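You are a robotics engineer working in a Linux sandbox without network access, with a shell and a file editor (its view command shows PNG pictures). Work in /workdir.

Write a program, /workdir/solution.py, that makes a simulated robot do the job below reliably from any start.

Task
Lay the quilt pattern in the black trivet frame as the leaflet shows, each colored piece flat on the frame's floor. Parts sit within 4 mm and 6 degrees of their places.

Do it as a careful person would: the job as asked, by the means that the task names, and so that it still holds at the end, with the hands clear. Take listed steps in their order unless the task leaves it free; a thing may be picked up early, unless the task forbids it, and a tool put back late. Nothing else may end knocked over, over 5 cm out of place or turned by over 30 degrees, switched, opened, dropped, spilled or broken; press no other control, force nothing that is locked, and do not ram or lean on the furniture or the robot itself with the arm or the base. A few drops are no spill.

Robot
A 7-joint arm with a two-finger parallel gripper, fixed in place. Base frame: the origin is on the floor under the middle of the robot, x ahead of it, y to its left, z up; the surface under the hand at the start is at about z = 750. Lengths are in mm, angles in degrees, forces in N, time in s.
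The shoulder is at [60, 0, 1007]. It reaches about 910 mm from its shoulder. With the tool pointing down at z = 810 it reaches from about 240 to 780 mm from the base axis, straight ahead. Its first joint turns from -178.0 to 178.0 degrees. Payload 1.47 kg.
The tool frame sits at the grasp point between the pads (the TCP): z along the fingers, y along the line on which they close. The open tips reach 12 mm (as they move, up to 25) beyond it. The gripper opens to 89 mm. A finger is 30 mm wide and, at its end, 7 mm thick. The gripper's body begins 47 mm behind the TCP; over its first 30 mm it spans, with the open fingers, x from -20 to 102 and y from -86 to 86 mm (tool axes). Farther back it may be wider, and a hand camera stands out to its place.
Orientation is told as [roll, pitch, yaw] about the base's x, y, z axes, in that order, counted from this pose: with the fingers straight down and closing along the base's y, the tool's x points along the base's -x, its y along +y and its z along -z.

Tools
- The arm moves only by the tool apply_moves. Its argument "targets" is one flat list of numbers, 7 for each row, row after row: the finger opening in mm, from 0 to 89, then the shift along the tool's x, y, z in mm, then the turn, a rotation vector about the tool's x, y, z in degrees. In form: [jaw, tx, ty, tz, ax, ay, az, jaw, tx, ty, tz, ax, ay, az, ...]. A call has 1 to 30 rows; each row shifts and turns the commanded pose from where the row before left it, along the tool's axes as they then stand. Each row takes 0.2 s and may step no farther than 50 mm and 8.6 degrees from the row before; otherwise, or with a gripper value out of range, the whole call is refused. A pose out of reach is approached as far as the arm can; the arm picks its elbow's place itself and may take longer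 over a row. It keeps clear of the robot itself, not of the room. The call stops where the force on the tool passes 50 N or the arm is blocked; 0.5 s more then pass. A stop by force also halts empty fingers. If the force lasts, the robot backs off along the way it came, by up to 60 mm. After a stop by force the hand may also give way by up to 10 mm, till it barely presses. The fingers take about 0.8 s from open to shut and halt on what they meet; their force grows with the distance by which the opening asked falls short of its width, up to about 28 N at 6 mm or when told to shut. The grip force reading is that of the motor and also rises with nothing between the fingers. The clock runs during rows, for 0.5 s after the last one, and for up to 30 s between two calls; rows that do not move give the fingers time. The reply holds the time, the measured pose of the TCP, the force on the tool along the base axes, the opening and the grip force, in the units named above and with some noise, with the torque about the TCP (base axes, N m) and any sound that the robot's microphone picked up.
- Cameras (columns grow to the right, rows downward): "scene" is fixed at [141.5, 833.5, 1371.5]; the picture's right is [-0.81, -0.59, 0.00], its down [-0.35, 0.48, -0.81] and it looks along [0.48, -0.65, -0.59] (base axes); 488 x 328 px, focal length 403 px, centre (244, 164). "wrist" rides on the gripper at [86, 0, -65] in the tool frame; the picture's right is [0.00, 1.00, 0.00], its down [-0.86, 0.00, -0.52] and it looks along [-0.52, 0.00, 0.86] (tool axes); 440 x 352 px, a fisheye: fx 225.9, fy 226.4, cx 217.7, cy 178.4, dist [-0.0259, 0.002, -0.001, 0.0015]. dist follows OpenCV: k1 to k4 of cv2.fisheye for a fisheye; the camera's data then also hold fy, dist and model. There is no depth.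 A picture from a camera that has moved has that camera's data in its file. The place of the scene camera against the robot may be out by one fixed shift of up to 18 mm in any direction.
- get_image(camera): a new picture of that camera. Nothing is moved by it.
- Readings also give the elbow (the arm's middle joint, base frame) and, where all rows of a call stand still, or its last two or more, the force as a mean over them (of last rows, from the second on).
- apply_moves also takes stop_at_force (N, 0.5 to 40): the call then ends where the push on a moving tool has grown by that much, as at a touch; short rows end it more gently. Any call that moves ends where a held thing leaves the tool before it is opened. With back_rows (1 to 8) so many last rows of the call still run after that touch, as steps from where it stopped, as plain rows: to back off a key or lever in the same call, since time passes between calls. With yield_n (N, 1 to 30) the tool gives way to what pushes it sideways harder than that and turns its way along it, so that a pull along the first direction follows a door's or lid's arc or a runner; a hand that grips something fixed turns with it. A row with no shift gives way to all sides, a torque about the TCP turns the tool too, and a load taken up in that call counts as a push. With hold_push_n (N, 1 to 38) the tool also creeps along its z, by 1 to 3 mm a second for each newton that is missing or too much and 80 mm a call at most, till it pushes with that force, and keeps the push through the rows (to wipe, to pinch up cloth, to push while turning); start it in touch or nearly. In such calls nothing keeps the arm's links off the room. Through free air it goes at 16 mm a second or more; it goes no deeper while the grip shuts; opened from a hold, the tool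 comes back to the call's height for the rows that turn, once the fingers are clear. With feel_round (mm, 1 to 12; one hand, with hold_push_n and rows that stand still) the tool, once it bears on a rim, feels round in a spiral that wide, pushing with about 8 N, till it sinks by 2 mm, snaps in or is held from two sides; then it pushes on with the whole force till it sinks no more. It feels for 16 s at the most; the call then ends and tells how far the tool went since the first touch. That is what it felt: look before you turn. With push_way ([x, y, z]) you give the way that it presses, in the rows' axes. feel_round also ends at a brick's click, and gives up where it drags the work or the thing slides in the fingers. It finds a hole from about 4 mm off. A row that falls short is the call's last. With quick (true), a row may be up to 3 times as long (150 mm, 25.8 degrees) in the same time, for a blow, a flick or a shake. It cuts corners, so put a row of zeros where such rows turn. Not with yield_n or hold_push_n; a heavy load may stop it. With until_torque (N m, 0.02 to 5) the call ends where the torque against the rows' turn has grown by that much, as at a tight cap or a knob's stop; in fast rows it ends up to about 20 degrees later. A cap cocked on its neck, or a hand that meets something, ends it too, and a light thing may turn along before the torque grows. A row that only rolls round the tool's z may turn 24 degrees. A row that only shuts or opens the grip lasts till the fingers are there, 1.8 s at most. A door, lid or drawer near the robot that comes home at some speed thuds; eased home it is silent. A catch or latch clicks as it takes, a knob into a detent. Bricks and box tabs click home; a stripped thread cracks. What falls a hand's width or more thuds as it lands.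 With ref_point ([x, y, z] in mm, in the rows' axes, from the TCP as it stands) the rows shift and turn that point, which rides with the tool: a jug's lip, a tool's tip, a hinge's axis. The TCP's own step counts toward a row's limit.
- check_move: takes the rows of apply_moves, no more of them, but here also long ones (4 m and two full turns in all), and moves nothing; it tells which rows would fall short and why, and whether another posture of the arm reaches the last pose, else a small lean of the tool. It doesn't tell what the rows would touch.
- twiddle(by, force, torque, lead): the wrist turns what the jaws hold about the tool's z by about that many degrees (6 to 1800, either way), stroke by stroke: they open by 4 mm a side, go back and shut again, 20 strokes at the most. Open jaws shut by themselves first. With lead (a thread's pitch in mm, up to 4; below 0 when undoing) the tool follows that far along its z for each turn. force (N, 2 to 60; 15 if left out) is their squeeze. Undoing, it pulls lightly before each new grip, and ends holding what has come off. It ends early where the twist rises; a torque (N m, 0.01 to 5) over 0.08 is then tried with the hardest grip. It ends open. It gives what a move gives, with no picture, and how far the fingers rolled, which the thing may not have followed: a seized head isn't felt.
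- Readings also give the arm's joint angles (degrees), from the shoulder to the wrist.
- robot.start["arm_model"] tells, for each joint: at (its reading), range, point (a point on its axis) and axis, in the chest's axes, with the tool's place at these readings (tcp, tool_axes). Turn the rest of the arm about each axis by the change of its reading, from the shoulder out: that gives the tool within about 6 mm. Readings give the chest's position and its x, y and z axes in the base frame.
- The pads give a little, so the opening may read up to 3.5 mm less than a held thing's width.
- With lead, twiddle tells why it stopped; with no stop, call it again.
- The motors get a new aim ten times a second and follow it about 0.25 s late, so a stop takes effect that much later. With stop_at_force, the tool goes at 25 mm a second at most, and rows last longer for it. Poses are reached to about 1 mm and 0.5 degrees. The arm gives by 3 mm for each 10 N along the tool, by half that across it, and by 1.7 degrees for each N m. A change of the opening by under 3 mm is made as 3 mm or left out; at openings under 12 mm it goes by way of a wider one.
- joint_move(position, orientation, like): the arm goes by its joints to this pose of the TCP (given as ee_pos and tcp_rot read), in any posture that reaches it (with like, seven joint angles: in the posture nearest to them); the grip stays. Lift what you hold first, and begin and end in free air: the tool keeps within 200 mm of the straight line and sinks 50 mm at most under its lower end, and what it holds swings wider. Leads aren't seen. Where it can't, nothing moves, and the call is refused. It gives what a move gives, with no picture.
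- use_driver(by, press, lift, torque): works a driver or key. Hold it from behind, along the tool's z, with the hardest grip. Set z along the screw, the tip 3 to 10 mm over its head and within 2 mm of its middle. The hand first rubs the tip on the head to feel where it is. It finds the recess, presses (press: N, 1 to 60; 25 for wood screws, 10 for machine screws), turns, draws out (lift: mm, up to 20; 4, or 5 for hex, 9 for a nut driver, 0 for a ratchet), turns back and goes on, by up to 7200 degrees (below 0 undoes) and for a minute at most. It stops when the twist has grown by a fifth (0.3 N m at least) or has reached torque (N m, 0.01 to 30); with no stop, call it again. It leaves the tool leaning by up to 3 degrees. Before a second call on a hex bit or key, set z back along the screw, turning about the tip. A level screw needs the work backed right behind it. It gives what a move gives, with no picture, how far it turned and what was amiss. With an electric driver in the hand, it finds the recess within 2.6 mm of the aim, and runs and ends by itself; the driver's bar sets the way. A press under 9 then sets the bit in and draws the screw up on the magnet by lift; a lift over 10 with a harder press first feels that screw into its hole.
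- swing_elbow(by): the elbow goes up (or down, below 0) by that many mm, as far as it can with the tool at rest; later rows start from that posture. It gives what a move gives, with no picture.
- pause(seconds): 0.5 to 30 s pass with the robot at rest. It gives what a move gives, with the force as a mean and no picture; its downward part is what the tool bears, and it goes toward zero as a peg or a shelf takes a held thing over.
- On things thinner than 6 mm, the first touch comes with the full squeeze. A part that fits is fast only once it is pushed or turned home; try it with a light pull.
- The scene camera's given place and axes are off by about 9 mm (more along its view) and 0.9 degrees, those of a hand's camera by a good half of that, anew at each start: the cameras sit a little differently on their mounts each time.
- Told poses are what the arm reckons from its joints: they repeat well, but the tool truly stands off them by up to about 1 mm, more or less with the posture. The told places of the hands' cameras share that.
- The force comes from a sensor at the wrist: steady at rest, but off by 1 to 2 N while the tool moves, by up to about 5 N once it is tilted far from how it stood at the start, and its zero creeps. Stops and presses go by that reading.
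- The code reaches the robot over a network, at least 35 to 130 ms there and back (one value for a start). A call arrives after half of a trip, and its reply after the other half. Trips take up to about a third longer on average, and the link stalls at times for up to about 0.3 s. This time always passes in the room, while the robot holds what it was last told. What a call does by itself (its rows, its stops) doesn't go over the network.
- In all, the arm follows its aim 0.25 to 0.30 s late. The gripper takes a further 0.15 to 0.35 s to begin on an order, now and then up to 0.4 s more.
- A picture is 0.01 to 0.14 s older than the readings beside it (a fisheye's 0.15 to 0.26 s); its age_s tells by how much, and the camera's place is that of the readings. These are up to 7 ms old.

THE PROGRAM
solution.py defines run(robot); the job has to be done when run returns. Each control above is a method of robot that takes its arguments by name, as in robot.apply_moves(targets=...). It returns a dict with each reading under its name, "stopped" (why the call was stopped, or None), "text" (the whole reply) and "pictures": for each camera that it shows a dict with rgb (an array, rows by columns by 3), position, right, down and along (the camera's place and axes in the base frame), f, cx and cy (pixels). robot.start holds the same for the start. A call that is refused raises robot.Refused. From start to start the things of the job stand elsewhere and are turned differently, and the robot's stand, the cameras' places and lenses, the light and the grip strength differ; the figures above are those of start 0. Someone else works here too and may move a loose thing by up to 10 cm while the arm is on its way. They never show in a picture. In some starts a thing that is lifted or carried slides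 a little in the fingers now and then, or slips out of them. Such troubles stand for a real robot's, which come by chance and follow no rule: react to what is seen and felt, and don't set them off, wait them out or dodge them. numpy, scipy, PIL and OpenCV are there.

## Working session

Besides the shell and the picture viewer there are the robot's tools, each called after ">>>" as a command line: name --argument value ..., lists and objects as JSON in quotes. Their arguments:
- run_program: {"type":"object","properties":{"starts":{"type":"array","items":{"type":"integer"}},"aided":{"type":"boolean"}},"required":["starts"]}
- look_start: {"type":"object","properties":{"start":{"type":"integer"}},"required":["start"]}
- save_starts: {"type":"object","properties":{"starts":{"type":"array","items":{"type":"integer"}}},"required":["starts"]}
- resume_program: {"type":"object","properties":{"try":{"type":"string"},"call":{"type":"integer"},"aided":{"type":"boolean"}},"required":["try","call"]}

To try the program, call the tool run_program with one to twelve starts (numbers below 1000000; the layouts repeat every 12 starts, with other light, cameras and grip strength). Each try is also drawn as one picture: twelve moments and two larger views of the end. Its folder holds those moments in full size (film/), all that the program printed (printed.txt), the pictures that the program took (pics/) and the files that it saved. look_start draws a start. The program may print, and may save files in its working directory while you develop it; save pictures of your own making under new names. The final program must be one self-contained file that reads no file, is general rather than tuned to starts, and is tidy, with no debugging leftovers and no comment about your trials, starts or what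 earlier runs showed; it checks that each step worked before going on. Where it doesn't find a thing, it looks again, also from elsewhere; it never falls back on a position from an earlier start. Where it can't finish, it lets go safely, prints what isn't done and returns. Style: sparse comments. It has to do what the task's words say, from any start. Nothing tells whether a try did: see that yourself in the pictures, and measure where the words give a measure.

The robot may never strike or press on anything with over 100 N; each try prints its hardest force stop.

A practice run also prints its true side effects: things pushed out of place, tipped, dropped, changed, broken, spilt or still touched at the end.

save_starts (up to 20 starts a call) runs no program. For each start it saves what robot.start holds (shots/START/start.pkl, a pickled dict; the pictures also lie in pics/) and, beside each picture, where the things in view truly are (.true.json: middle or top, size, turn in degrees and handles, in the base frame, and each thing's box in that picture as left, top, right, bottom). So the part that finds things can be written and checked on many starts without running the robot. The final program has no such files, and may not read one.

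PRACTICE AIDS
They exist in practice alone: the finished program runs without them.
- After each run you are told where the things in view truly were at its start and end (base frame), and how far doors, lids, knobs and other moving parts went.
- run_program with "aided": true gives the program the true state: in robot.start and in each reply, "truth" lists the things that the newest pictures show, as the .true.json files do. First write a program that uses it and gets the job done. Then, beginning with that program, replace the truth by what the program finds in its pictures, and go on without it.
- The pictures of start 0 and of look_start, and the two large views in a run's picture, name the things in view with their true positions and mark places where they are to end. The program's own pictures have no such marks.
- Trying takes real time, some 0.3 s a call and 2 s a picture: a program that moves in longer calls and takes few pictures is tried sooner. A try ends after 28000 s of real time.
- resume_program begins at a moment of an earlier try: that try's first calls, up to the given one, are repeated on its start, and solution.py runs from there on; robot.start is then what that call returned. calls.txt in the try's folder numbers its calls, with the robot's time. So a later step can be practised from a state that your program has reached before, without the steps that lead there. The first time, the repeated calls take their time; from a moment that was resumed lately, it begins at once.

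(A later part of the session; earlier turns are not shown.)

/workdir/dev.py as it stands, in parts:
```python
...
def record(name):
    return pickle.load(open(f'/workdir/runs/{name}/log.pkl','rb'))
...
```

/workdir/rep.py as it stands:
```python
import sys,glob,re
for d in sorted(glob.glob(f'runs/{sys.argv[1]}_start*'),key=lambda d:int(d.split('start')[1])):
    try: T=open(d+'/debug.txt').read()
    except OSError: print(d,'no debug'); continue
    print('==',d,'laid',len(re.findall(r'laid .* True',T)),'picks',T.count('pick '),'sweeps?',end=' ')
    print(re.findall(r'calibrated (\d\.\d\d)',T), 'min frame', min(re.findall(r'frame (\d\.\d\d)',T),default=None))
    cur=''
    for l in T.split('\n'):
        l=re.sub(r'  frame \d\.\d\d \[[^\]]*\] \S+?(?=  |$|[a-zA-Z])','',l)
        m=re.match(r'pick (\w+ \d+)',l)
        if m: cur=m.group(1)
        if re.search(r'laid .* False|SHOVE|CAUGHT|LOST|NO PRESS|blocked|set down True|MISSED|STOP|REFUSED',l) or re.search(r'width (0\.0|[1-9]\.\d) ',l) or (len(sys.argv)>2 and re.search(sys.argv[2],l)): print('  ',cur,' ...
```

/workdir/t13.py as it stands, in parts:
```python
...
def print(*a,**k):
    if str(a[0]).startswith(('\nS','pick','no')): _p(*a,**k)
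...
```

>>> run_program --starts '[24,25,26,27,28,29,30,31,32,33,34,35]'

```text
start 24: the program ran to its end; ended at 1353 s after 1080 calls; force stops 0; side effects: none; picture: runs/026_start24/film.png
truly, at the start (base frame, mm): trivet frame middle [571.0, 110.0, 756.0], turned -90.0 degrees; square inlay block middle [683.0, -289.0, 763.0], turned 66.0 degrees; short inlay log middle [526.0, 257.0, 764.0], turned 84.0 degrees; long inlay log middle [573.0, -75.0, 764.0], turned -90.0 degrees; short inlay log middle [525.0, 467.0, 764.0], turned 143.0 degrees; long inlay log middle [670.0, 438.0, 764.0], turned -5.0 degrees; short inlay log middle [483.0, -250.0, 764.0], turned 103.0 degrees; long inlay log middle [601.0, 311.0, 764.0], turned -90.0 degrees; short inlay log middle [652.0, 245.0, 763.0], turned 82.0 degrees; long inlay log middle [704.0, -207.0, 764.0], turned 81.0 degrees; short inlay log middle [746.0, 379.0, 756.0], turned -103.0 degrees; long inlay log middle [684.0, 504.0, 764.0], turned -137.0 degrees; short inlay log middle [699.0, 335.0, 764.0], turned -90.0 degrees; long inlay log middle [632.0, -49.0, 764.0], turned 74.0 degrees; short inlay log middle [552.0, 343.0, 764.0], turned -90.0 degrees; long inlay log middle [565.0, -257.0, 764.0], turned -79.0 degrees
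truly, at the end (base frame, mm): trivet frame middle [571.0, 110.0, 756.0], turned -90.0 degrees; square inlay block middle [570.0, 111.0, 762.0], turned -1.0 degrees; short inlay log middle [572.0, 89.0, 762.0], turned 0.0 degrees; long inlay log middle [550.0, 103.0, 762.0], turned 90.0 degrees; short inlay log middle [563.0, 131.0, 762.0], turned 180.0 degrees; long inlay log middle [591.0, 109.0, 762.0], turned 90.0 degrees; short inlay log middle [571.0, 73.0, 762.0], turned 180.0 degrees; long inlay log middle [535.0, 102.0, 762.0], turned -90.0 degrees; short inlay log middle [563.0, 146.0, 762.0], turned 0.0 degrees; long inlay log middle [607.0, 109.0, 762.0], turned -90.0 degrees; short inlay log middle [571.0, 57.0, 762.0], turned 180.0 degrees; long inlay log middle [519.0, 102.0, 762.0], turned -90.0 degrees; short inlay log middle [563.0, 162.0, 762.0], turned 180.0 degrees; long inlay log middle [623.0, 110.0, 762.0], turned 90.0 degrees; short inlay log middle [571.0, 42.0, 762.0], turned 180.0 degrees; long inlay log middle [503.0, 102.0, 762.0], turned 90.0 degrees
The quilt is laid.

start 25: the program ran to its end; ended at 1229 s after 1010 calls; force stops 0; side effects: none; picture: runs/026_start25/film.png
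truly, at the start (base frame, mm): trivet frame middle [481.0, 102.0, 756.0], turned -150.0 degrees; square inlay block middle [632.0, -130.0, 764.0], turned -157.0 degrees; short inlay log middle [504.0, 274.0, 764.0], turned -90.0 degrees; long inlay log middle [461.0, -85.0, 758.0], turned 81.0 degrees; short inlay log middle [531.0, 523.0, 756.0], turned 175.0 degrees; long inlay log middle [706.0, 461.0, 764.0], turned 86.0 degrees; short inlay log middle [548.0, -303.0, 761.0], turned -133.0 degrees; long inlay log middle [602.0, 299.0, 764.0], turned -90.0 degrees; short inlay log middle [655.0, 247.0, 764.0], turned -107.0 degrees; long inlay log middle [705.0, -185.0, 764.0], turned -161.0 degrees; short inlay log middle [650.0, 421.0, 764.0], turned -90.0 degrees; long inlay log middle [590.0, 420.0, 764.0], turned -89.0 degrees; short inlay log middle [700.0, 323.0, 764.0], turned -90.0 degrees; long inlay log middle [660.0, -40.0, 764.0], turned -132.0 degrees; short inlay log middle [553.0, 330.0, 764.0], turned -90.0 degrees; long inlay log middle [589.0, -189.0, 764.0], turned -90.0 degrees
truly, at the end (base frame, mm): trivet frame middle [481.0, 102.0, 756.0], turned -150.0 degrees; square inlay block middle [480.0, 102.0, 762.0], turned -61.0 degrees; short inlay log middle [492.0, 84.0, 762.0], turned -150.0 degrees; long inlay log middle [467.0, 84.0, 762.0], turned 120.0 degrees; short inlay log middle [464.0, 117.0, 762.0], turned -150.0 degrees; long inlay log middle [499.0, 112.0, 762.0], turned -60.0 degrees; short inlay log middle [500.0, 70.0, 762.0], turned -150.0 degrees; long inlay log middle [453.0, 77.0, 762.0], turned 120.0 degrees; short inlay log middle [457.0, 130.0, 762.0], turned -150.0 degrees; long inlay log middle [513.0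, 120.0, 762.0], turned 120.0 degrees; short inlay log middle [507.0, 57.0, 762.0], turned -150.0 degrees; long inlay log middle [439.0, 69.0, 762.0], turned 120.0 degrees; short inlay log middle [448.0, 143.0, 762.0], turned -150.0 degrees; long inlay log middle [527.0, 128.0, 762.0], turned 120.0 degrees; short inlay log middle [515.0, 43.0, 762.0], turned -150.0 degrees; long inlay log middle [426.0, 62.0, 762.0], turned -60.0 degrees
The quilt is laid.

start 26: the program ran to its end; ended at 1421 s after 1080 calls; force stops 0; side effects: none; picture: runs/026_start26/film.png
truly, at the start (base frame, mm): trivet frame middle [582.0, 50.0, 756.0], turned 75.0 degrees; square inlay block middle [690.0, -321.0, 764.0], turned 45.0 degrees; short inlay log middle [530.0, 187.0, 758.0], turned 159.0 degrees; long inlay log middle [731.0, -145.0, 764.0], turned -132.0 degrees; short inlay log middle [806.0, 332.0, 756.0], turned 113.0 degrees; long inlay log middle [786.0, 424.0, 762.0], turned 162.0 degrees; short inlay log middle [754.0, -313.0, 764.0], turned -73.0 degrees; long inlay log middle [534.0, 239.0, 764.0], turned -174.0 degrees; short inlay log middle [700.0, 269.0, 764.0], turned -90.0 degrees; long inlay log middle [747.0, -227.0, 764.0], turned 44.0 degrees; short inlay log middle [630.0, 427.0, 764.0], turned -49.0 degrees; long inlay log middle [526.0, 467.0, 756.0], turned -177.0 degrees; short inlay log middle [650.0, 231.0, 764.0], turned -73.0 degrees; long inlay log middle [684.0, -173.0, 764.0], turned -92.0 degrees; short inlay log middle [602.0, 293.0, 764.0], turned -90.0 degrees; long inlay log middle [639.0, -269.0, 764.0], turned -101.0 degrees
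truly, at the end (base frame, mm): trivet frame middle [582.0, 50.0, 756.0], turned 75.0 degrees; square inlay block middle [581.0, 51.0, 762.0], turned 75.0 degrees; short inlay log middle [576.0, 30.0, 762.0], turned 165.0 degrees; long inlay log middle [559.0, 49.0, 762.0], turned -105.0 degrees; short inlay log middle [579.0, 73.0, 762.0], turned -15.0 degrees; long inlay log middle [601.0, 45.0, 762.0], turned -105.0 degrees; short inlay log middle [572.0, 15.0, 762.0], turned -15.0 degrees; long inlay log middle [544.0, 53.0, 762.0], turned -105.0 degrees; short inlay log middle [583.0, 88.0, 762.0], turned 165.0 degrees; long inlay log middle [616.0, 41.0, 762.0], turned 75.0 degrees; short inlay log middle [568.0, 0.0, 762.0], turned -15.0 degrees; long inlay log middle [529.0, 56.0, 762.0], turned -105.0 degrees; short inlay log middle [588.0, 103.0, 762.0], turned 165.0 degrees; long inlay log middle [632.0, 37.0, 762.0], turned 75.0 degrees; short inlay log middle [564.0, -16.0, 762.0], turned 165.0 degrees; long inlay log middle [514.0, 61.0, 762.0], turned 75.0 degrees
The quilt is laid.

start 27: the program ran to its end; ended at 1410 s after 1090 calls; force stops 0; side effects: none; picture: runs/026_start27/film.png
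truly, at the start (base frame, mm): trivet frame middle [552.0, 106.0, 756.0], turned -92.0 degrees; square inlay block middle [572.0, -155.0, 764.0], turned 176.0 degrees; short inlay log middle [478.0, 283.0, 764.0], turned 67.0 degrees; long inlay log middle [579.0, -48.0, 764.0], turned 130.0 degrees; short inlay log middle [728.0, 516.0, 761.0], turned 23.0 degrees; long inlay log middle [512.0, 474.0, 764.0], turned 108.0 degrees; short inlay log middle [514.0, -262.0, 764.0], turned 27.0 degrees; long inlay log middle [601.0, 311.0, 764.0], turned -90.0 degrees; short inlay log middle [650.0, 319.0, 764.0], turned -90.0 degrees; long inlay log middle [690.0, -175.0, 764.0], turned -16.0 degrees; short inlay log middle [599.0, 462.0, 764.0], turned -1.0 degrees; long inlay log middle [554.0, 541.0, 761.0], turned -92.0 degrees; short inlay log middle [699.0, 335.0, 764.0], turned -90.0 degrees; long inlay log middle [637.0, -67.0, 764.0], turned -84.0 degrees; short inlay log middle [562.0, 271.0, 764.0], turned 86.0 degrees; long inlay log middle [682.0, -296.0, 761.0], turned 170.0 degrees
truly, at the end (base frame, mm): trivet frame middle [552.0, 106.0, 756.0], turned -92.0 degrees; square inlay block middle [552.0, 106.0, 762.0], turned -92.0 degrees; short inlay log middle [552.0, 84.0, 762.0], turned -2.0 degrees; long inlay log middle [531.0, 99.0, 762.0], turned -92.0 degrees; short inlay log middle [545.0, 127.0, 762.0], turned -2.0 degrees; long inlay log middle [573.0, 104.0, 762.0], turned 88.0 degrees; short inlay log middle [550.0, 69.0, 762.0], turned -2.0 degrees; long inlay log middle [515.0, 100.0, 762.0], turned -92.0 degrees; short inlay log middle [546.0, 142.0, 762.0], turned 178.0 degrees; long inlay log middle [588.0, 104.0, 762.0], turned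 88.0 degrees; short inlay log middle [550.0, 53.0, 762.0], turned -2.0 degrees; long inlay log middle [499.0, 100.0, 762.0], turned -92.0 degrees; short inlay log middle [546.0, 158.0, 762.0], turned 178.0 degrees; long inlay log middle [604.0, 103.0, 762.0], turned 88.0 degrees; short inlay log middle [549.0, 37.0, 762.0], turned -2.0 degrees; long inlay log middle [483.0, 101.0, 762.0], turned -92.0 degrees
The quilt is laid.

start 28: the program ran to its end; ended at 1318 s after 1058 calls; force stops 0; side effects: none; picture: runs/026_start28/film.png
truly, at the start (base frame, mm): trivet frame middle [622.0, 114.0, 756.0], turned -83.0 degrees; square inlay block middle [517.0, -296.0, 764.0], turned -12.0 degrees; short inlay log middle [489.0, 271.0, 764.0], turned -82.0 degrees; long inlay log middle [465.0, -125.0, 762.0], turned 66.0 degrees; short inlay log middle [655.0, 528.0, 761.0], turned -57.0 degrees; long inlay log middle [693.0, 469.0, 763.0], turned 24.0 degrees; short inlay log middle [663.0, -280.0, 764.0], turned -41.0 degrees; long inlay log middle [648.0, 238.0, 758.0], turned -178.0 degrees; short inlay log middle [642.0, 338.0, 764.0], turned -77.0 degrees; long inlay log middle [711.0, -184.0, 764.0], turned -44.0 degrees; short inlay log middle [523.0, 538.0, 756.0], turned 33.0 degrees; long inlay log middle [565.0, 429.0, 764.0], turned -82.0 degrees; short inlay log middle [676.0, 346.0, 764.0], turned -82.0 degrees; long inlay log middle [650.0, -59.0, 764.0], turned 132.0 degrees; short inlay log middle [529.0, 333.0, 764.0], turned -82.0 degrees; long inlay log middle [583.0, -213.0, 764.0], turned -82.0 degrees
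truly, at the end (base frame, mm): trivet frame middle [622.0, 114.0, 756.0], turned -83.0 degrees; square inlay block middle [621.0, 113.0, 762.0], turned 97.0 degrees; short inlay log middle [624.0, 94.0, 762.0], turned -173.0 degrees; long inlay log middle [602.0, 103.0, 762.0], turned 97.0 degrees; short inlay log middle [611.0, 133.0, 762.0], turned -173.0 degrees; long inlay log middle [642.0, 116.0, 762.0], turned 97.0 degrees; short inlay log middle [625.0, 77.0, 762.0], turned 7.0 degrees; long inlay log middle [586.0, 102.0, 762.0], turned -83.0 degrees; short inlay log middle [609.0, 149.0, 762.0], turned -173.0 degrees; long inlay log middle [657.0, 117.0, 762.0], turned 97.0 degrees; short inlay log middle [628.0, 62.0, 762.0], turned 7.0 degrees; long inlay log middle [571.0, 100.0, 762.0], turned -83.0 degrees; short inlay log middle [607.0, 165.0, 762.0], turned -173.0 degrees; long inlay log middle [673.0, 119.0, 762.0], turned -83.0 degrees; short inlay log middle [630.0, 46.0, 762.0], turned -173.0 degrees; long inlay log middle [555.0, 98.0, 762.0], turned 97.0 degrees
The quilt is laid.

start 29: the program ran to its end; ended at 1451 s after 1134 calls; force stops 0; side effects: none; picture: runs/026_start29/film.png
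truly, at the start (base frame, mm): trivet frame middle [487.0, 68.0, 756.0], turned 71.0 degrees; square inlay block middle [584.0, -325.0, 764.0], turned 2.0 degrees; short inlay log middle [503.0, 237.0, 764.0], turned -90.0 degrees; long inlay log middle [730.0, -137.0, 764.0], turned -10.0 degrees; short inlay log middle [470.0, 473.0, 758.0], turned -168.0 degrees; long inlay log middle [699.0, 399.0, 764.0], turned -90.0 degrees; short inlay log middle [660.0, -308.0, 764.0], turned -165.0 degrees; long inlay log middle [612.0, 269.0, 764.0], turned 104.0 degrees; short inlay log middle [699.0, 212.0, 764.0], turned 1.0 degrees; long inlay log middle [690.0, -204.0, 764.0], turned -90.0 degrees; short inlay log middle [650.0, 383.0, 764.0], turned -90.0 degrees; long inlay log middle [648.0, 477.0, 759.0], turned -15.0 degrees; short inlay log middle [721.0, 312.0, 764.0], turned 50.0 degrees; long inlay log middle [658.0, -80.0, 764.0], turned -174.0 degrees; short inlay log middle [552.0, 293.0, 764.0], turned -90.0 degrees; long inlay log middle [594.0, -224.0, 764.0], turned -100.0 degrees
truly, at the end (base frame, mm): trivet frame middle [487.0, 68.0, 756.0], turned 71.0 degrees; square inlay block middle [487.0, 68.0, 762.0], turned -18.0 degrees; short inlay log middle [480.0, 48.0, 762.0], turned 161.0 degrees; long inlay log middle [464.0, 68.0, 762.0], turned 71.0 degrees; short inlay log middle [486.0, 90.0, 762.0], turned 161.0 degrees; long inlay log middle [506.0, 62.0, 762.0], turned -109.0 degrees; short inlay log middle [474.0, 34.0, 762.0], turned 161.0 degrees; long inlay log middle [449.0, 73.0, 762.0], turned 71.0 degrees; short inlay log middle [491.0, 105.0, 762.0], turned -19.0 degrees; long inlay log middle [521.0, 56.0, 762.0], turned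 71.0 degrees; short inlay log middle [470.0, 19.0, 762.0], turned 161.0 degrees; long inlay log middle [434.0, 78.0, 762.0], turned 71.0 degrees; short inlay log middle [496.0, 120.0, 762.0], turned 161.0 degrees; long inlay log middle [536.0, 51.0, 762.0], turned -109.0 degrees; short inlay log middle [464.0, 4.0, 762.0], turned 161.0 degrees; long inlay log middle [419.0, 83.0, 762.0], turned 71.0 degrees
The quilt is laid.

start 30: the program ran to its end; ended at 338 s after 246 calls; force stops 0; side effects: none; picture: runs/026_start30/film.png
truly, at the start (base frame, mm): trivet frame middle [512.0, 107.0, 756.0], turned -16.0 degrees; square inlay block middle [696.0, -264.0, 764.0], turned -13.0 degrees; short inlay log middle [467.0, 256.0, 759.0], turned -94.0 degrees; long inlay log middle [455.0, -168.0, 758.0], turned 82.0 degrees; short inlay log middle [472.0, 537.0, 756.0], turned 139.0 degrees; long inlay log middle [732.0, 438.0, 763.0], turned 6.0 degrees; short inlay log middle [643.0, -225.0, 764.0], turned 37.0 degrees; long inlay log middle [601.0, 311.0, 764.0], turned -90.0 degrees; short inlay log middle [650.0, 319.0, 764.0], turned -90.0 degrees; long inlay log middle [714.0, -146.0, 764.0], turned -96.0 degrees; short inlay log middle [696.0, 497.0, 764.0], turned -153.0 degrees; long inlay log middle [572.0, 461.0, 764.0], turned 76.0 degrees; short inlay log middle [723.0, 361.0, 764.0], turned -127.0 degrees; long inlay log middle [686.0, -34.0, 764.0], turned -49.0 degrees; short inlay log middle [553.0, 308.0, 764.0], turned -89.0 degrees; long inlay log middle [529.0, -284.0, 764.0], turned -6.0 degrees
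truly, at the end (base frame, mm): trivet frame middle [512.0, 107.0, 756.0], turned -16.0 degrees; square inlay block middle [696.0, -264.0, 764.0], turned -13.0 degrees; short inlay log middle [467.0, 256.0, 759.0], turned -93.0 degrees; long inlay log middle [455.0, -168.0, 758.0], turned 82.0 degrees; short inlay log middle [472.0, 537.0, 756.0], turned 139.0 degrees; long inlay log middle [732.0, 438.0, 763.0], turned 6.0 degrees; short inlay log middle [643.0, -225.0, 764.0], turned 37.0 degrees; long inlay log middle [601.0, 311.0, 764.0], turned -90.0 degrees; short inlay log middle [650.0, 319.0, 764.0], turned -90.0 degrees; long inlay log middle [714.0, -146.0, 764.0], turned -96.0 degrees; short inlay log middle [696.0, 497.0, 764.0], turned -153.0 degrees; long inlay log middle [572.0, 461.0, 764.0], turned 76.0 degrees; short inlay log middle [723.0, 361.0, 764.0], turned -127.0 degrees; long inlay log middle [686.0, -34.0, 764.0], turned -49.0 degrees; short inlay log middle [553.0, 308.0, 764.0], turned -89.0 degrees; long inlay log middle [529.0, -284.0, 764.0], turned -6.0 degrees
Not laid: purple 152 mm piece, purple 136 mm piece, orange 136 mm piece, orange 120 mm piece, green 120 mm piece, green 104 mm piece, cream 104 mm piece, cream 88 mm piece, blue 88 mm piece, blue 72 mm piece, pink 72 mm piece, pink 56 mm piece, teal 56 mm piece, teal 40 mm piece, yellow 40 mm piece, yellow 24 mm piece, red 24 mm piece

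start 31: the program ran to its end; ended at 1450 s after 1135 calls; force stops 0; side effects: none; picture: runs/026_start31/film.png
truly, at the start (base frame, mm): trivet frame middle [607.0, 124.0, 756.0], turned -179.0 degrees; square inlay block middle [688.0, -301.0, 761.0], turned -119.0 degrees; short inlay log middle [547.0, 267.0, 764.0], turned -171.0 degrees; long inlay log middle [538.0, -103.0, 764.0], turned -168.0 degrees; short inlay log middle [574.0, 431.0, 764.0], turned 170.0 degrees; long inlay log middle [756.0, 470.0, 756.0], turned 103.0 degrees; short inlay log middle [623.0, -271.0, 764.0], turned 126.0 degrees; long inlay log middle [630.0, 358.0, 764.0], turned -170.0 degrees; short inlay log middle [677.0, 232.0, 758.0], turned 180.0 degrees; long inlay log middle [689.0, -179.0, 764.0], turned 66.0 degrees; short inlay log middle [650.0, 433.0, 764.0], turned -90.0 degrees; long inlay log middle [731.0, 543.0, 756.0], turned -15.0 degrees; short inlay log middle [699.0, 335.0, 764.0], turned -90.0 degrees; long inlay log middle [484.0, -63.0, 764.0], turned 91.0 degrees; short inlay log middle [520.0, 349.0, 764.0], turned 167.0 degrees; long inlay log middle [512.0, -180.0, 764.0], turned 172.0 degrees
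truly, at the end (base frame, mm): trivet frame middle [607.0, 124.0, 756.0], turned -179.0 degrees; square inlay block middle [606.0, 124.0, 762.0], turned -179.0 degrees; short inlay log middle [607.0, 103.0, 762.0], turned -179.0 degrees; long inlay log middle [586.0, 115.0, 762.0], turned -89.0 degrees; short inlay log middle [599.0, 144.0, 762.0], turned -179.0 degrees; long inlay log middle [627.0, 124.0, 762.0], turned 91.0 degrees; short inlay log middle [608.0, 87.0, 762.0], turned -179.0 degrees; long inlay log middle [570.0, 116.0, 762.0], turned -89.0 degrees; short inlay log middle [599.0, 160.0, 762.0], turned -179.0 degrees; long inlay log middle [643.0, 125.0, 762.0], turned 91.0 degrees; short inlay log middle [607.0, 72.0, 762.0], turned -179.0 degrees; long inlay log middle [554.0, 116.0, 762.0], turned 91.0 degrees; short inlay log middle [597.0, 176.0, 762.0], turned -179.0 degrees; long inlay log middle [659.0, 125.0, 762.0], turned -89.0 degrees; short inlay log middle [608.0, 56.0, 762.0], turned -179.0 degrees; long inlay log middle [539.0, 115.0, 762.0], turned -89.0 degrees
The quilt is laid.

start 32: the program ran to its end; ended at 1441 s after 1090 calls; force stops 0; side effects: none; picture: runs/026_start32/film.png
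truly, at the start (base frame, mm): trivet frame middle [634.0, 70.0, 756.0], turned 158.0 degrees; square inlay block middle [651.0, -355.0, 756.0], turned 4.0 degrees; short inlay log middle [515.0, 270.0, 764.0], turned -13.0 degrees; long inlay log middle [631.0, -121.0, 764.0], turned -152.0 degrees; short inlay log middle [638.0, 488.0, 756.0], turned 2.0 degrees; long inlay log middle [744.0, 393.0, 761.0], turned -146.0 degrees; short inlay log middle [499.0, -348.0, 756.0], turned 173.0 degrees; long inlay log middle [605.0, 239.0, 764.0], turned -109.0 degrees; short inlay log middle [650.0, 269.0, 764.0], turned -90.0 degrees; long inlay log middle [696.0, -194.0, 764.0], turned -90.0 degrees; short inlay log middle [637.0, 409.0, 764.0], turned 89.0 degrees; long inlay log middle [601.0, 383.0, 764.0], turned -90.0 degrees; short inlay log middle [699.0, 285.0, 764.0], turned -90.0 degrees; long inlay log middle [729.0, -311.0, 764.0], turned -83.0 degrees; short inlay log middle [552.0, 293.0, 764.0], turned -90.0 degrees; long inlay log middle [584.0, -232.0, 764.0], turned -90.0 degrees
truly, at the end (base frame, mm): trivet frame middle [634.0, 70.0, 756.0], turned 158.0 degrees; square inlay block middle [634.0, 70.0, 762.0], turned 68.0 degrees; short inlay log middle [627.0, 52.0, 762.0], turned -22.0 degrees; long inlay log middle [612.0, 71.0, 762.0], turned -112.0 degrees; short inlay log middle [634.0, 92.0, 762.0], turned 158.0 degrees; long inlay log middle [652.0, 62.0, 762.0], turned 68.0 degrees; short inlay log middle [619.0, 37.0, 762.0], turned 158.0 degrees; long inlay log middle [597.0, 78.0, 762.0], turned -112.0 degrees; short inlay log middle [640.0, 107.0, 762.0], turned 158.0 degrees; long inlay log middle [667.0, 56.0, 762.0],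 turned 68.0 degrees; short inlay log middle [614.0, 22.0, 762.0], turned -22.0 degrees; long inlay log middle [583.0, 83.0, 762.0], turned -112.0 degrees; short inlay log middle [647.0, 122.0, 762.0], turned 158.0 degrees; long inlay log middle [683.0, 50.0, 762.0], turned -112.0 degrees; short inlay log middle [609.0, 7.0, 762.0], turned 158.0 degrees; long inlay log middle [568.0, 89.0, 762.0], turned 68.0 degrees
The quilt is laid.

start 33: the program ran to its end; ended at 1450 s after 1150 calls; force stops 0; side effects: none; picture: runs/026_start33/film.png
truly, at the start (base frame, mm): trivet frame middle [622.0, 83.0, 756.0], turned -170.0 degrees; square inlay block middle [708.0, -238.0, 764.0], turned -164.0 degrees; short inlay log middle [517.0, 235.0, 763.0], turned -53.0 degrees; long inlay log middle [655.0, -142.0, 764.0], turned -19.0 degrees; short inlay log middle [545.0, 332.0, 764.0], turned -25.0 degrees; long inlay log middle [617.0, 483.0, 761.0], turned 109.0 degrees; short inlay log middle [539.0, -178.0, 764.0], turned -103.0 degrees; long inlay log middle [648.0, 266.0, 764.0], turned -94.0 degrees; short inlay log middle [693.0, 283.0, 764.0], turned 91.0 degrees; long inlay log middle [699.0, -286.0, 764.0], turned 12.0 degrees; short inlay log middle [524.0, 380.0, 764.0], turned 6.0 degrees; long inlay log middle [655.0, 387.0, 764.0], turned -94.0 degrees; short inlay log middle [747.0, 283.0, 764.0], turned -94.0 degrees; long inlay log middle [761.0, -114.0, 764.0], turned 97.0 degrees; short inlay log middle [601.0, 300.0, 764.0], turned -94.0 degrees; long inlay log middle [567.0, -349.0, 762.0], turned -166.0 degrees
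truly, at the end (base frame, mm): trivet frame middle [622.0, 83.0, 756.0], turned -170.0 degrees; square inlay block middle [621.0, 84.0, 762.0], turned -170.0 degrees; short inlay log middle [627.0, 63.0, 762.0], turned -170.0 degrees; long inlay log middle [603.0, 71.0, 762.0], turned -80.0 degrees; short inlay log middle [612.0, 103.0, 762.0], turned 10.0 degrees; long inlay log middle [643.0, 86.0, 762.0], turned -80.0 degrees; short inlay log middle [628.0, 47.0, 762.0], turned 10.0 degrees; long inlay log middle [588.0, 69.0, 762.0], turned 100.0 degrees; short inlay log middle [608.0, 118.0, 762.0], turned 10.0 degrees; long inlay log middle [658.0, 89.0, 762.0], turned -80.0 degrees; short inlay log middle [631.0, 32.0, 762.0], turned 10.0 degrees; long inlay log middle [572.0, 66.0, 762.0], turned 100.0 degrees; short inlay log middle [605.0, 134.0, 762.0], turned 10.0 degrees; long inlay log middle [674.0, 92.0, 762.0], turned 100.0 degrees; short inlay log middle [634.0, 16.0, 762.0], turned -170.0 degrees; long inlay log middle [556.0, 63.0, 762.0], turned 100.0 degrees
The quilt is laid.

start 34: the program ran to its end; ended at 1275 s after 1016 calls; force stops 0; side effects: none; picture: runs/026_start34/film.png
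truly, at the start (base frame, mm): trivet frame middle [578.0, 91.0, 756.0], turned -108.0 degrees; square inlay block middle [503.0, -290.0, 764.0], turned -85.0 degrees; short inlay log middle [486.0, 280.0, 764.0], turned 6.0 degrees; long inlay log middle [723.0, -101.0, 764.0], turned 20.0 degrees; short inlay log middle [744.0, 385.0, 761.0], turned -20.0 degrees; long inlay log middle [505.0, 536.0, 756.0], turned -165.0 degrees; short inlay log middle [662.0, -205.0, 764.0], turned 4.0 degrees; long inlay log middle [594.0, 343.0, 764.0], turned 112.0 degrees; short inlay log middle [655.0, 256.0, 764.0], turned 117.0 degrees; long inlay log middle [713.0, -287.0, 764.0], turned -56.0 degrees; short inlay log middle [723.0, 535.0, 761.0], turned -110.0 degrees; long inlay log middle [602.0, 451.0, 764.0], turned 102.0 degrees; short inlay log middle [699.0, 335.0, 764.0], turned -90.0 degrees; long inlay log middle [486.0, -93.0, 764.0], turned -88.0 degrees; short inlay log middle [552.0, 343.0, 764.0], turned -90.0 degrees; long inlay log middle [587.0, -290.0, 764.0], turned -142.0 degrees
truly, at the end (base frame, mm): trivet frame middle [578.0, 91.0, 756.0], turned -108.0 degrees; square inlay block middle [577.0, 90.0, 762.0], turned -18.0 degrees; short inlay log middle [571.0, 71.0, 762.0], turned -18.0 degrees; long inlay log middle [556.0, 91.0, 762.0], turned -108.0 degrees; short inlay log middle [577.0, 113.0, 762.0], turned -18.0 degrees; long inlay log middle [597.0, 86.0, 762.0], turned -108.0 degrees; short inlay log middle [565.0, 57.0, 762.0], turned -18.0 degrees; long inlay log middle [541.0, 96.0, 762.0], turned 72.0 degrees; short inlay log middle [582.0, 128.0, 762.0], turned 162.0 degrees; long inlay log middle [612.0, 80.0, 762.0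], turned 72.0 degrees; short inlay log middle [561.0, 41.0, 762.0], turned 162.0 degrees; long inlay log middle [525.0, 100.0, 762.0], turned 72.0 degrees; short inlay log middle [587.0, 143.0, 762.0], turned 162.0 degrees; long inlay log middle [627.0, 74.0, 762.0], turned 72.0 degrees; short inlay log middle [556.0, 26.0, 762.0], turned 162.0 degrees; long inlay log middle [510.0, 105.0, 762.0], turned -108.0 degrees
The quilt is laid.

start 35: the program ran to its end; ended at 1260 s after 1003 calls; force stops 0; side effects: none; picture: runs/026_start35/film.png
truly, at the start (base frame, mm): trivet frame middle [508.0, 98.0, 756.0], turned 75.0 degrees; square inlay block middle [496.0, -166.0, 764.0], turned -78.0 degrees; short inlay log middle [625.0, 248.0, 762.0], turned -72.0 degrees; long inlay log middle [583.0, -97.0, 764.0], turned 160.0 degrees; short inlay log middle [526.0, 541.0, 756.0], turned 75.0 degrees; long inlay log middle [627.0, 524.0, 761.0], turned -49.0 degrees; short inlay log middle [590.0, -240.0, 764.0], turned -41.0 degrees; long inlay log middle [601.0, 311.0, 764.0], turned -90.0 degrees; short inlay log middle [650.0, 319.0, 764.0], turned -90.0 degrees; long inlay log middle [713.0, -229.0, 764.0], turned 115.0 degrees; short inlay log middle [737.0, 485.0, 763.0], turned -159.0 degrees; long inlay log middle [601.0, 433.0, 764.0], turned -90.0 degrees; short inlay log middle [701.0, 282.0, 764.0], turned 65.0 degrees; long inlay log middle [644.0, -123.0, 764.0], turned -89.0 degrees; short inlay log middle [552.0, 343.0, 764.0], turned -90.0 degrees; long inlay log middle [557.0, -290.0, 764.0], turned -1.0 degrees
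truly, at the end (base frame, mm): trivet frame middle [508.0, 98.0, 756.0], turned 75.0 degrees; square inlay block middle [508.0, 97.0, 762.0], turned -15.0 degrees; short inlay log middle [503.0, 78.0, 762.0], turned -15.0 degrees; long inlay log middle [486.0, 96.0, 762.0], turned -105.0 degrees; short inlay log middle [507.0, 120.0, 762.0], turned -15.0 degrees; long inlay log middle [528.0, 92.0, 762.0], turned -105.0 degrees; short inlay log middle [498.0, 62.0, 762.0], turned -15.0 degrees; long inlay log middle [471.0, 100.0, 762.0], turned -105.0 degrees; short inlay log middle [511.0, 135.0, 762.0], turned 165.0 degrees; long inlay log middle [544.0, 88.0, 762.0], turned -105.0 degrees; short inlay log middle [495.0, 47.0, 762.0], turned 165.0 degrees; long inlay log middle [456.0, 104.0, 762.0], turned -105.0 degrees; short inlay log middle [514.0, 150.0, 762.0], turned -15.0 degrees; long inlay log middle [559.0, 84.0, 762.0], turned 75.0 degrees; short inlay log middle [491.0, 32.0, 762.0], turned 165.0 degrees; long inlay log middle [440.0, 108.0, 762.0], turned 75.0 degrees
The quilt is laid.
```

```bash
cd /workdir && rm -rf src_v7 && cp -r src src_v7; python3 rep.py 026; cut -c1-200 runs/026_start30/debug.txt | head -40
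```

```text
== runs/026_start24 laid 17 picks 21 sweeps? ['0.81'] min frame 0.71
    | SHOVE purple 152 mm piece
   cream 104 | LOST at [457. 361. 822.] 473.0
== runs/026_start25 laid 17 picks 19 sweeps? ['0.90'] min frame 0.75
   yellow 40 | set down True [355. -58. 779.] [-1.  -0.1 -0.5] [0.3, 0.2, 0.1] [10.3, 11.8, 4.8, 145.9, -47.9, 62.1, 68.7]
   yellow 24 | lowered [0.7 0.4 5.2] [-0.2  0.2  0.1] CAUGHT
   red 24 | lowered [ 0.4 -0.2  4.2] [ 0.  -0.2  0.3] CAUGHT
== runs/026_start26 laid 17 picks 22 sweeps? ['0.88'] min frame 0.76
   blue 88 | set down True [ 387. -126.  779.] [-0.  -0.3 -0. ] [0.4, -0.3, 0.4] [-14.1, 0.4, -7.0, 153.7, 0.2, 25.7, -0.2]
   yellow 24 | set down True [389. 148. 779.] [-0.3  0.5 -1.3] [0.9, -0.1, 1.4] [51.5, 18.7, -4.6, 135.8, -47.9, 61.4, 63.2]
== runs/026_start27 laid 17 picks 23 sweeps? ['0.85'] min frame 0.73
   purple 152 | set down True [368. 224. 778.] [ 0.2  1.4 -0.3] [0.2, -0.2, 1.1] [-8.2, 22.6, 23.1, 132.5, 41.7, 57.6, -56.9]
   teal 56 | SHOVE teal 40 mm piece
   teal 40 | set down True [342. 255. 779.] [ 0.5 -0.1 -1.3] [-0.4, 0.7, 1.1] [59.6, 21.3, 4.3, 131.4, -50.4, 64.3, 63.3]
   teal 40 | set down True [365. 152. 779.] [ 0.4 -0.4 -0.5] [-0.6, 0.4, 2.5] [29.7, 18.5, -27.2, 138.1, 54.4, 68.1, -69.6]
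== runs/026_start28 laid 17 picks 22 sweeps? ['0.89'] min frame 0.74
   pink 72 | set down True [414. 137. 779.] [-0.4 -0.2 -1.2] [0.0, -0.6, -0.1] [46.8, 20.9, -4.1, 132.1, -47.9, 62.2, 61.5]
   pink 72 | set down True [428.  98. 779.] [ 0.9 -0.6 -0.6] [0.0, 0.6, 0.7] [19.1, 23.7, -26.9, 130.5, 56.6, 70.7, -67.0]
   teal 40 | blocked [ 1.4 -1.  -1.4] stopped in row 5: the force on the tool changed by as much as was asked; the commanded pose now lies on t
== runs/026_start29 laid 17 picks 24 sweeps? ['0.87'] min frame 0.73
   green 104 | LOST at [710. 297. 825.] 377.2
   green 104 | SHOVE cream 104 mm piece
   cream 104 | LOST at [384. 204. 830.] 506.0
   teal 56 | set down True [347. 258. 779.] [ 0.5 -0.3  0.7] [0.4, 0.0, 0.8] [21.4, 6.4, 19.9, 145.9, -4.4, 28.5, 3.1]
   teal 40 | set down True [371. 253. 778.] [ 0.1  0.  -0.4] [0.3, 0.1, 1.5] [-13.1, 26.8, 32.5, 129.7, 36.5, 54.7, -51.7]
   yellow 24 | LOST at [498. 200. 828.] 1135.3
   red 24 | lowered [0.1 0.3 5.2] [0.2 0.5 0.8] CAUGHT
   red 24 | lowered [ 0.2 -0.1  5.2] [-0.4  0.2  0.3] CAUGHT
== runs/026_start30 laid 0 picks 11 sweeps? ['0.80'] min frame None
   purple 152 | width 15.6 MISSED 4.0 err [-0.   0.5  0.8] [0.0, 0.2, 0.1] held [-0.4 -0.  23.5]
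   purple 152 | width 15.6 MISSED 3.5 err [-0.3 -0.1 -0.8] [0.1, -0.1, 0.0] held [ 0.   0.  25.3]
   purple 152 | width 15.6 MISSED 4.0 err [0.3 0.1 0.1] [0.2, 0.1, 0.2] held [ 0.2  0.  26.2]
   purple 152 | SHOVE purple 152 mm piece
   purple 152 | width 13.3 MISSED 5.8 err [-0.4  0.3  0.3] [-0.1, 0.1, 0.2] held [17.7  0.  27.9]
   purple 152 | width 12.9 MISSED 4.6 err [ 0.7 -1.   0.4] [0.1, 0.1, 0.3] held [17.  0. 28.]
   purple 152 | width 12.9 MISSED 3.8 err [0.4 0.2 0.1] [-0.1, 0.1, 0.0] held [-0.2 -0.  27.7]
   purple 152 | SHOVE purple 152 mm piece
   purple 152 | width 13.3 MISSED 3.2 err [-0.  -0.3 -0.3] [-0.2, 0.1, 0.0] held [17.7 -0.  27.3]
   purple 152 | width 13.3 MISSED 3.7 err [ 0.  -0.3  0.3] [-0.1, 0.2, 0.1] held [ 0.3 -0.  27.9]
   purple 152 | width 13.3 MISSED 3.6 err [-0.1 -0.2 -0.2] [0.1, 0.2, 0.1] held [18.1  0.  27.5]
   purple 152 | SHOVE purple 152 mm piece
   purple 152 | width 13.3 MISSED 3.4 err [ 0.2 -0.4 -0. ] [0.1, 0.2, 0.1] held [ 0.3 -0.  27.6]
   purple 152 | width 13.3 MISSED 3.4 err [ 0.2 -0.4 -0.1] [-0.1, 0.3, 0.2] held [18.5 -0.  27.4]
== runs/026_start31 laid 17 picks 27 sweeps? ['0.60'] min frame 0.73
   green 104 | LOST at [668. 279. 829.] 376.1
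   green 104 | set down True [373. 139. 782.] [1.  0.7 0.4] [0.0, 0.0, 1.6] [12.3, -1.5, 11.9, 155.0, 0.5, 26.4, -0.5]
   cream 88 | width 10.5 MISSED 0.1 err [ 1.2 -0.3  2.3] [-0.9, -0.4, 4.8] held [ 0.1 -0.  29.7]
   blue 72 | set down True [398. 173. 778.] [0.6 0.6 0.1] [-0.6, 0.8, 1.4] [70.2, 22.2, -21.9, 132.7, -42.1, 57.9, 57.0]
   red 24 | LOST at [ 448. -172.  823.] 1174.4
   red 24 | blocked [0.7 0.1 0.3] stopped in row 5: the force on the tool changed by as much as was asked; the commanded pose now lies on the 
== runs/026_start32 laid 17 picks 23 sweeps? ['0.93'] min frame 0.70
   orange 136 | LOST at [ 584. -230.  825.] 214.0
   orange 136 | set down True [416.  40. 779.] [-0.2 -0.8 -0.9] [0.0, 0.6, 0.0] [32.3, 18.4, -3.3, 135.9, -47.9, 62.0, 63.2]
   cream 88 | LOST at [636. 409. 825.] 598.3
== runs/026_start33 laid 17 picks 23 sweeps? ['0.84'] min frame 0.00
== runs/026_start34 laid 17 picks 19 sweeps? ['0.91'] min frame 0.66
== runs/026_start35 laid 17 picks 20 sweeps? ['0.94'] min frame 0.67
   teal 56 | LOST at [536. 457. 824.] 783.8
   teal 56 | set down True [371. 282. 779.] [-0.1 -0.5 -0.4] [0.2, 0.8, 1.1] [-11.8, 30.2, 35.5, 126.3, 33.6, 53.9, -48.4]
calibrated 0.808 [ 0.68  0.88 -1.9  -0.59  0.45  0.17] [511.5 107.3 750. ] -106.0
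   see purple 152 mm piece 1.80 (array([502.2, 409.5, 764.3]), 90, 0) [1.8, 1.27]
   see purple 136 mm piece 1.89 (array([ 517. , -130.1,  764.4]), 90, 0) [1.89]
   see orange 136 mm piece 1.82 (array([ 529.1, -282.7,  764.3]), 174, 0) [1.82, 1.14]
   see orange 120 mm piece 1.71 (array([552.1, 308.7, 764.3]), 91, 0) [1.27, 1.71]
   see green 120 mm piece 1.82 (array([685.7, -33.2, 764.3]), 131, 9) [1.82, 1.24]
   see green 104 mm piece 1.87 (array([722.3, 361.3, 764.3]), 53, 0) [1.19, 1.87]
   see cream 104 mm piece 1.05 None []
   see cream 88 mm piece 1.05 None []
   see blue 88 mm piece 1.77 (array([ 713.8, -145.1,  764.4]), 85, 0) [1.26, 1.77]
   see blue 72 mm piece 1.81 (array([649.3, 319.8, 764.3]), 90, 0) [1.81, 1.15]
   see pink 72 mm piece 1.59 (array([600.3, 311.4, 764.3]), 90, 0) [1.59, 0.94]
   see pink 56 mm piece 1.68 (array([ 643.2, -223.7,  764.4]), 38, 0) [0.86, 1.68]
   see teal 56 mm piece 1.79 (array([731.2, 438. , 763.1]), -174, 15) [0.77, 1.79]
   see teal 40 mm piece 1.44 (array([470.9, 537.3, 756.4]), 139, 0) [1.44, 0.94]
   see yellow 40 mm piece 1.80 (array([ 455.3, -166.8,  758. ]), 83, 90) [1.8, 0.73]
   see yellow 24 mm piece 1.84 (array([465.9, 256.3, 759.3]), 86, 44) [0.86, 1.84]
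   see red 24 mm piece 1.76 (array([ 695.6, -263.2,  764.3]), 78, 0) [1.76]
   see purple 152 mm piece 1.60 (array([502.8, 408.9, 764.4]), 90, 0) [0.97, 1.6, 0.94, 1.6]
   see cream 104 mm piece 1.05 None []
   see cream 88 mm piece 1.05 None []
pick purple 152 mm piece true True True lean [ 0.  0. -0.] 227 jaw 30 fill 1.00 0.00
  width 15.6 MISSED 4.0 err [-0.   0.5  0.8] [0.0, 0.2, 0.1] held [-0.4 -0.  23.5]
   see purple 152 mm piece 1.64 (array([503.1, 409.5, 763.3]), 90, 2) [0.94, 1.64, 0.99, 1.64]
   see cream 104 mm piece 1.05 None []
   see cream 88 mm piece 1.05 None []
pick purple 152 mm piece true True True lean [ 1.  2. -0.] 227 jaw 23 fill 1.00 0.00
  width 15.6 MISSED 3.5 err [-0.3 -0.1 -0.8] [0.1, -0.1, 0.0] held [ 0.   0.  25.3]
   see purple 152 mm piece 1.65 (array([503. , 409.1, 764.4]), 90, 0) [0.94, 1.65, 0.96, 1.65]
   see cream 104 mm piece 1.52 (array([571.5, 461.3, 764.4]), 76, 0) [1.52]
   see cream 88 mm piece 1.05 None [0.99]
pick purple 152 mm piece true True True lean [ 0.  0. -0.] 47 jaw 30 fill 1.00 0.00
  width 15.6 MISSED 4.0 err [0.3 0.1 0.1] [0.2, 0.1, 0.2] held [ 0.2  0.  26.2]
   see purple 152 mm piece 1.61 (array([503.4, 409. , 764.4]), 90, 0) [0.93, 1.61, 0.96, 1.61]
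   see cream 88 mm piece 1.05 None []
SHOVE purple 152 mm piece
  press [-0.1  0.5 -0.2] [-0.9 -0.6  4.5] way [-31.8 -31.9   0. ] -> [-0.1  1.4 -0. ] [0.2 1.5 3.6]
   see purple 152 mm piece 1.80 (array([459.1, 377. , 758. ]), 89, 90) [1.8, -0.6]
   see cream 88 mm piece 1.05 None []
   see purple 152 mm piece 1.83 (array([459.3, 377.1, 758. ]), 89, 90) [1.83, 1.83]
```

View /workdir/runs/026_start30/film.png

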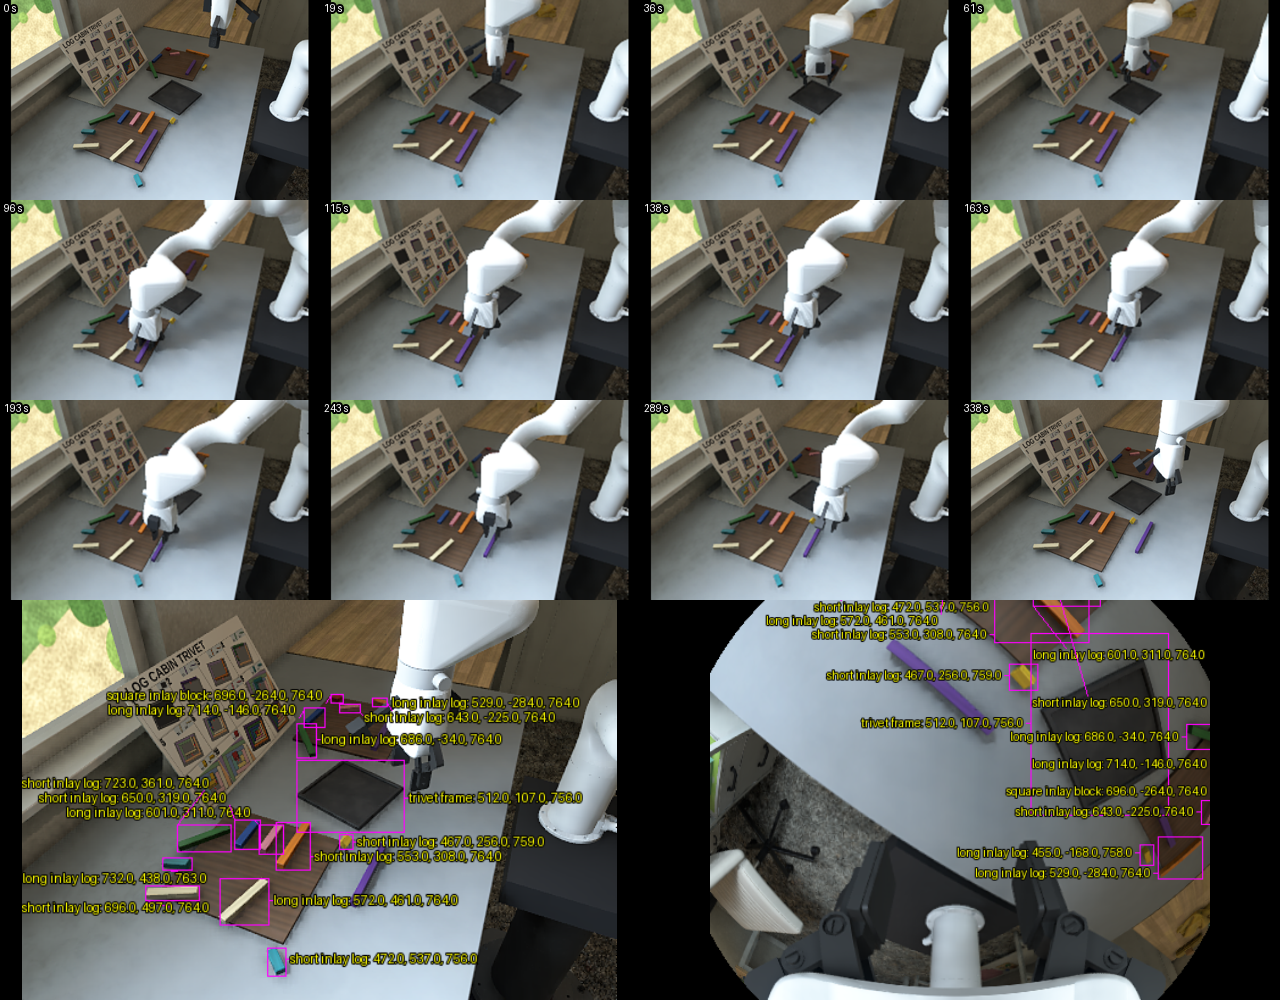

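```bash
cd /workdir && cat > t25.py <<'EOF'
from dev import *
import sys
def show(run,n):
    L=record(run); k=0
    for i,(name,kw,r) in enumerate(L):
        if name=='apply_moves' and len(kw['targets'])==7 and not any(kw['targets'][1:]) and 9<kw['targets'][0]<14.5:
            for j in range(i-1,i+3):
                n2,kw2,r2=L[j]
                if n2=='apply_moves': print('  ',j,'jaw %.1f'%kw2['targets'][0],'rows',len(kw2['targets'])//7,'t',r2['clock'],'w',r2['gripper_width'],'gf',r2['grip_force'])
            print(); k+=1
            if k>=n: print(L[i][2]['text'][:600]); break
print('30'); show('026_start30',5); print('29'); show('026_start29',2)
EOF
python3 t25.py; for d in runs/02[346]_start*; do echo -n "$d "; grep -oE "width [0-9.]+ (True|MISSED) [0-9.]+" $d/debug.txt | awk '{print $4}' | sort -n | awk '{a[NR]=$1} END {print a[1],a[2],a[int(NR/2)],a[NR]}'; done
```

```text
30
   55 jaw 17.6 rows 1 t 93.7 w 17.7 gf 0.0
   56 jaw 13.8 rows 1 t 95.0 w 15.6 gf 4.0
   57 jaw 30.0 rows 1 t 96.3 w 29.6 gf 0.0
   58 jaw 30.0 rows 3 t 97.5 w 29.6 gf 0.1

   69 jaw 17.6 rows 1 t 108.3 w 17.7 gf 0.1
   70 jaw 13.8 rows 1 t 109.6 w 15.6 gf 3.5
   71 jaw 23.0 rows 1 t 110.8 w 22.4 gf 0.0
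   72 jaw 23.0 rows 3 t 112.0 w 22.4 gf 0.1

   83 jaw 17.6 rows 1 t 127.7 w 17.7 gf 0.0
   84 jaw 13.8 rows 1 t 129.0 w 15.6 gf 4.0
   85 jaw 30.0 rows 1 t 130.3 w 29.6 gf 0.1
   86 jaw 30.0 rows 3 t 131.6 w 29.6 gf 0.0

   112 jaw 19.7 rows 1 t 166.7 w 20.1 gf 0.1
   113 jaw 14.3 rows 1 t 167.7 w 13.9 gf 0.1
   114 jaw 10.5 rows 1 t 169.0 w 13.3 gf 5.8
   115 jaw 19.7 rows 1 t 170.2 w 19.7 gf 0.0

   113 jaw 14.3 rows 1 t 167.7 w 13.9 gf 0.1
   114 jaw 10.5 rows 1 t 169.0 w 13.3 gf 5.8
   115 jaw 19.7 rows 1 t 170.2 w 19.7 gf 0.0
   116 jaw 19.7 rows 3 t 171.4 w 19.7 gf 0.0

clock: 169.0
ee_pos: [458.6, 359.4, 785.9]
tcp_rot: [-0.1, 0.1, -90.8]
contact_force: [-0.1, 0.1, 0.2]
mean force: [-0.08, 0.11, 0.2]
moment: [0.0, -0.01, 0.0]
gripper_width: 13.3
grip_force: 5.8
joint angles: [26.0, 28.2, 17.0, 112.5, -11.9, 41.0, -39.1]
elbow: [216.9, 94.2, 1241.8]
joints allow a turn about the tool's z of: [260.0, -160.0]
chest position: [-0.1, -0.1, 1007.1]
chest axes: [[1.0, 0.0, 0.0], [0.0, 1.0, 0.0], [0.0, 0.0, 1.0]]
29
   53 jaw 17.6 rows 1 t 94.2 w 17.6 gf 0.0
   54 jaw 13.8 rows 1 t 95.6 w 15.7 gf 17.5
   55 jaw 13.8 rows 2 t 96.6 w 15.7 gf 17.5
   56 jaw 13.8 rows 3 t 97.9 w 15.7 gf 17.7

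   103 jaw 17.6 rows 1 t 150.8 w 17.9 gf 0.0
   104 jaw 13.8 rows 1 t 151.8 w 15.7 gf 17.4
   105 jaw 13.8 rows 2 t 152.9 w 15.7 gf 18.2
   106 jaw 13.8 rows 2 t 153.9 w 15.7 gf 17.3

clock: 151.8
ee_pos: [482.0, -214.2, 787.4]
tcp_rot: [0.1, -0.1, 167.0]
contact_force: [0.1, 0.5, 0.4]
mean force: [0.03, 0.44, 0.33]
moment: [-0.08, 0.03, 0.0]
gripper_width: 15.7
grip_force: 17.4
joint angles: [-16.0, 17.8, -10.8, 127.6, 5.5, 35.2, -17.8]
elbow: [190.0, -48.1, 1269.8]
joints allow a turn about the tool's z of: [230.0, -200.0]
chest position: [-0.2, -0.1, 1007.2]
chest axes: [[1.0, 0.0, 0.0], [0.0, 1.0, 0.0], [0.0, 0.0, 1.0]]
runs/023_start10 16.9 17.1 17.5 17.8
runs/023_start12 17.2 17.3 17.5 18.2
runs/023_start13 15.6 17.1 17.6 17.9
runs/023_start14 17.2 17.3 17.5 17.8
runs/023_start15 15.4 16.1 17.6 18.5
runs/023_start9 16.5 16.7 17.4 18.4
runs/024_start14 15.9 16.4 17.6 17.9
runs/024_start16 16.4 16.9 17.3 18.1
runs/024_start17 16.9 17.0 17.7 18.4
runs/024_start18 16.9 17.0 17.6 18.3
runs/024_start19 17.1 17.1 17.5 18.3
runs/024_start20 17.8 18.4 18.6 19.6
runs/024_start21 16.6 16.8 17.5 18.4
runs/024_start22 16.7 16.9 17.4 18.3
runs/024_start23 16.7 16.9 17.5 18.5
runs/026_start24 17.2 17.3 17.5 19.1
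runs/026_start25 17.3 17.4 17.6 18.1
runs/026_start26 17.1 17.3 17.7 18.4
runs/026_start27 15.6 16.2 17.5 18.3
runs/026_start28 16.2 16.2 17.4 18.3
runs/026_start29 16.7 17.2 17.5 18.4
runs/026_start30 3.2 3.4 3.6 5.8
runs/026_start31 0.1 14.9 17.5 18.3
runs/026_start32 15.9 17.0 17.6 18.4
runs/026_start33 16.9 17.1 17.5 18.0
runs/026_start34 17.0 17.2 17.6 18.2
runs/026_start35 14.8 15.9 17.5 18.0
```

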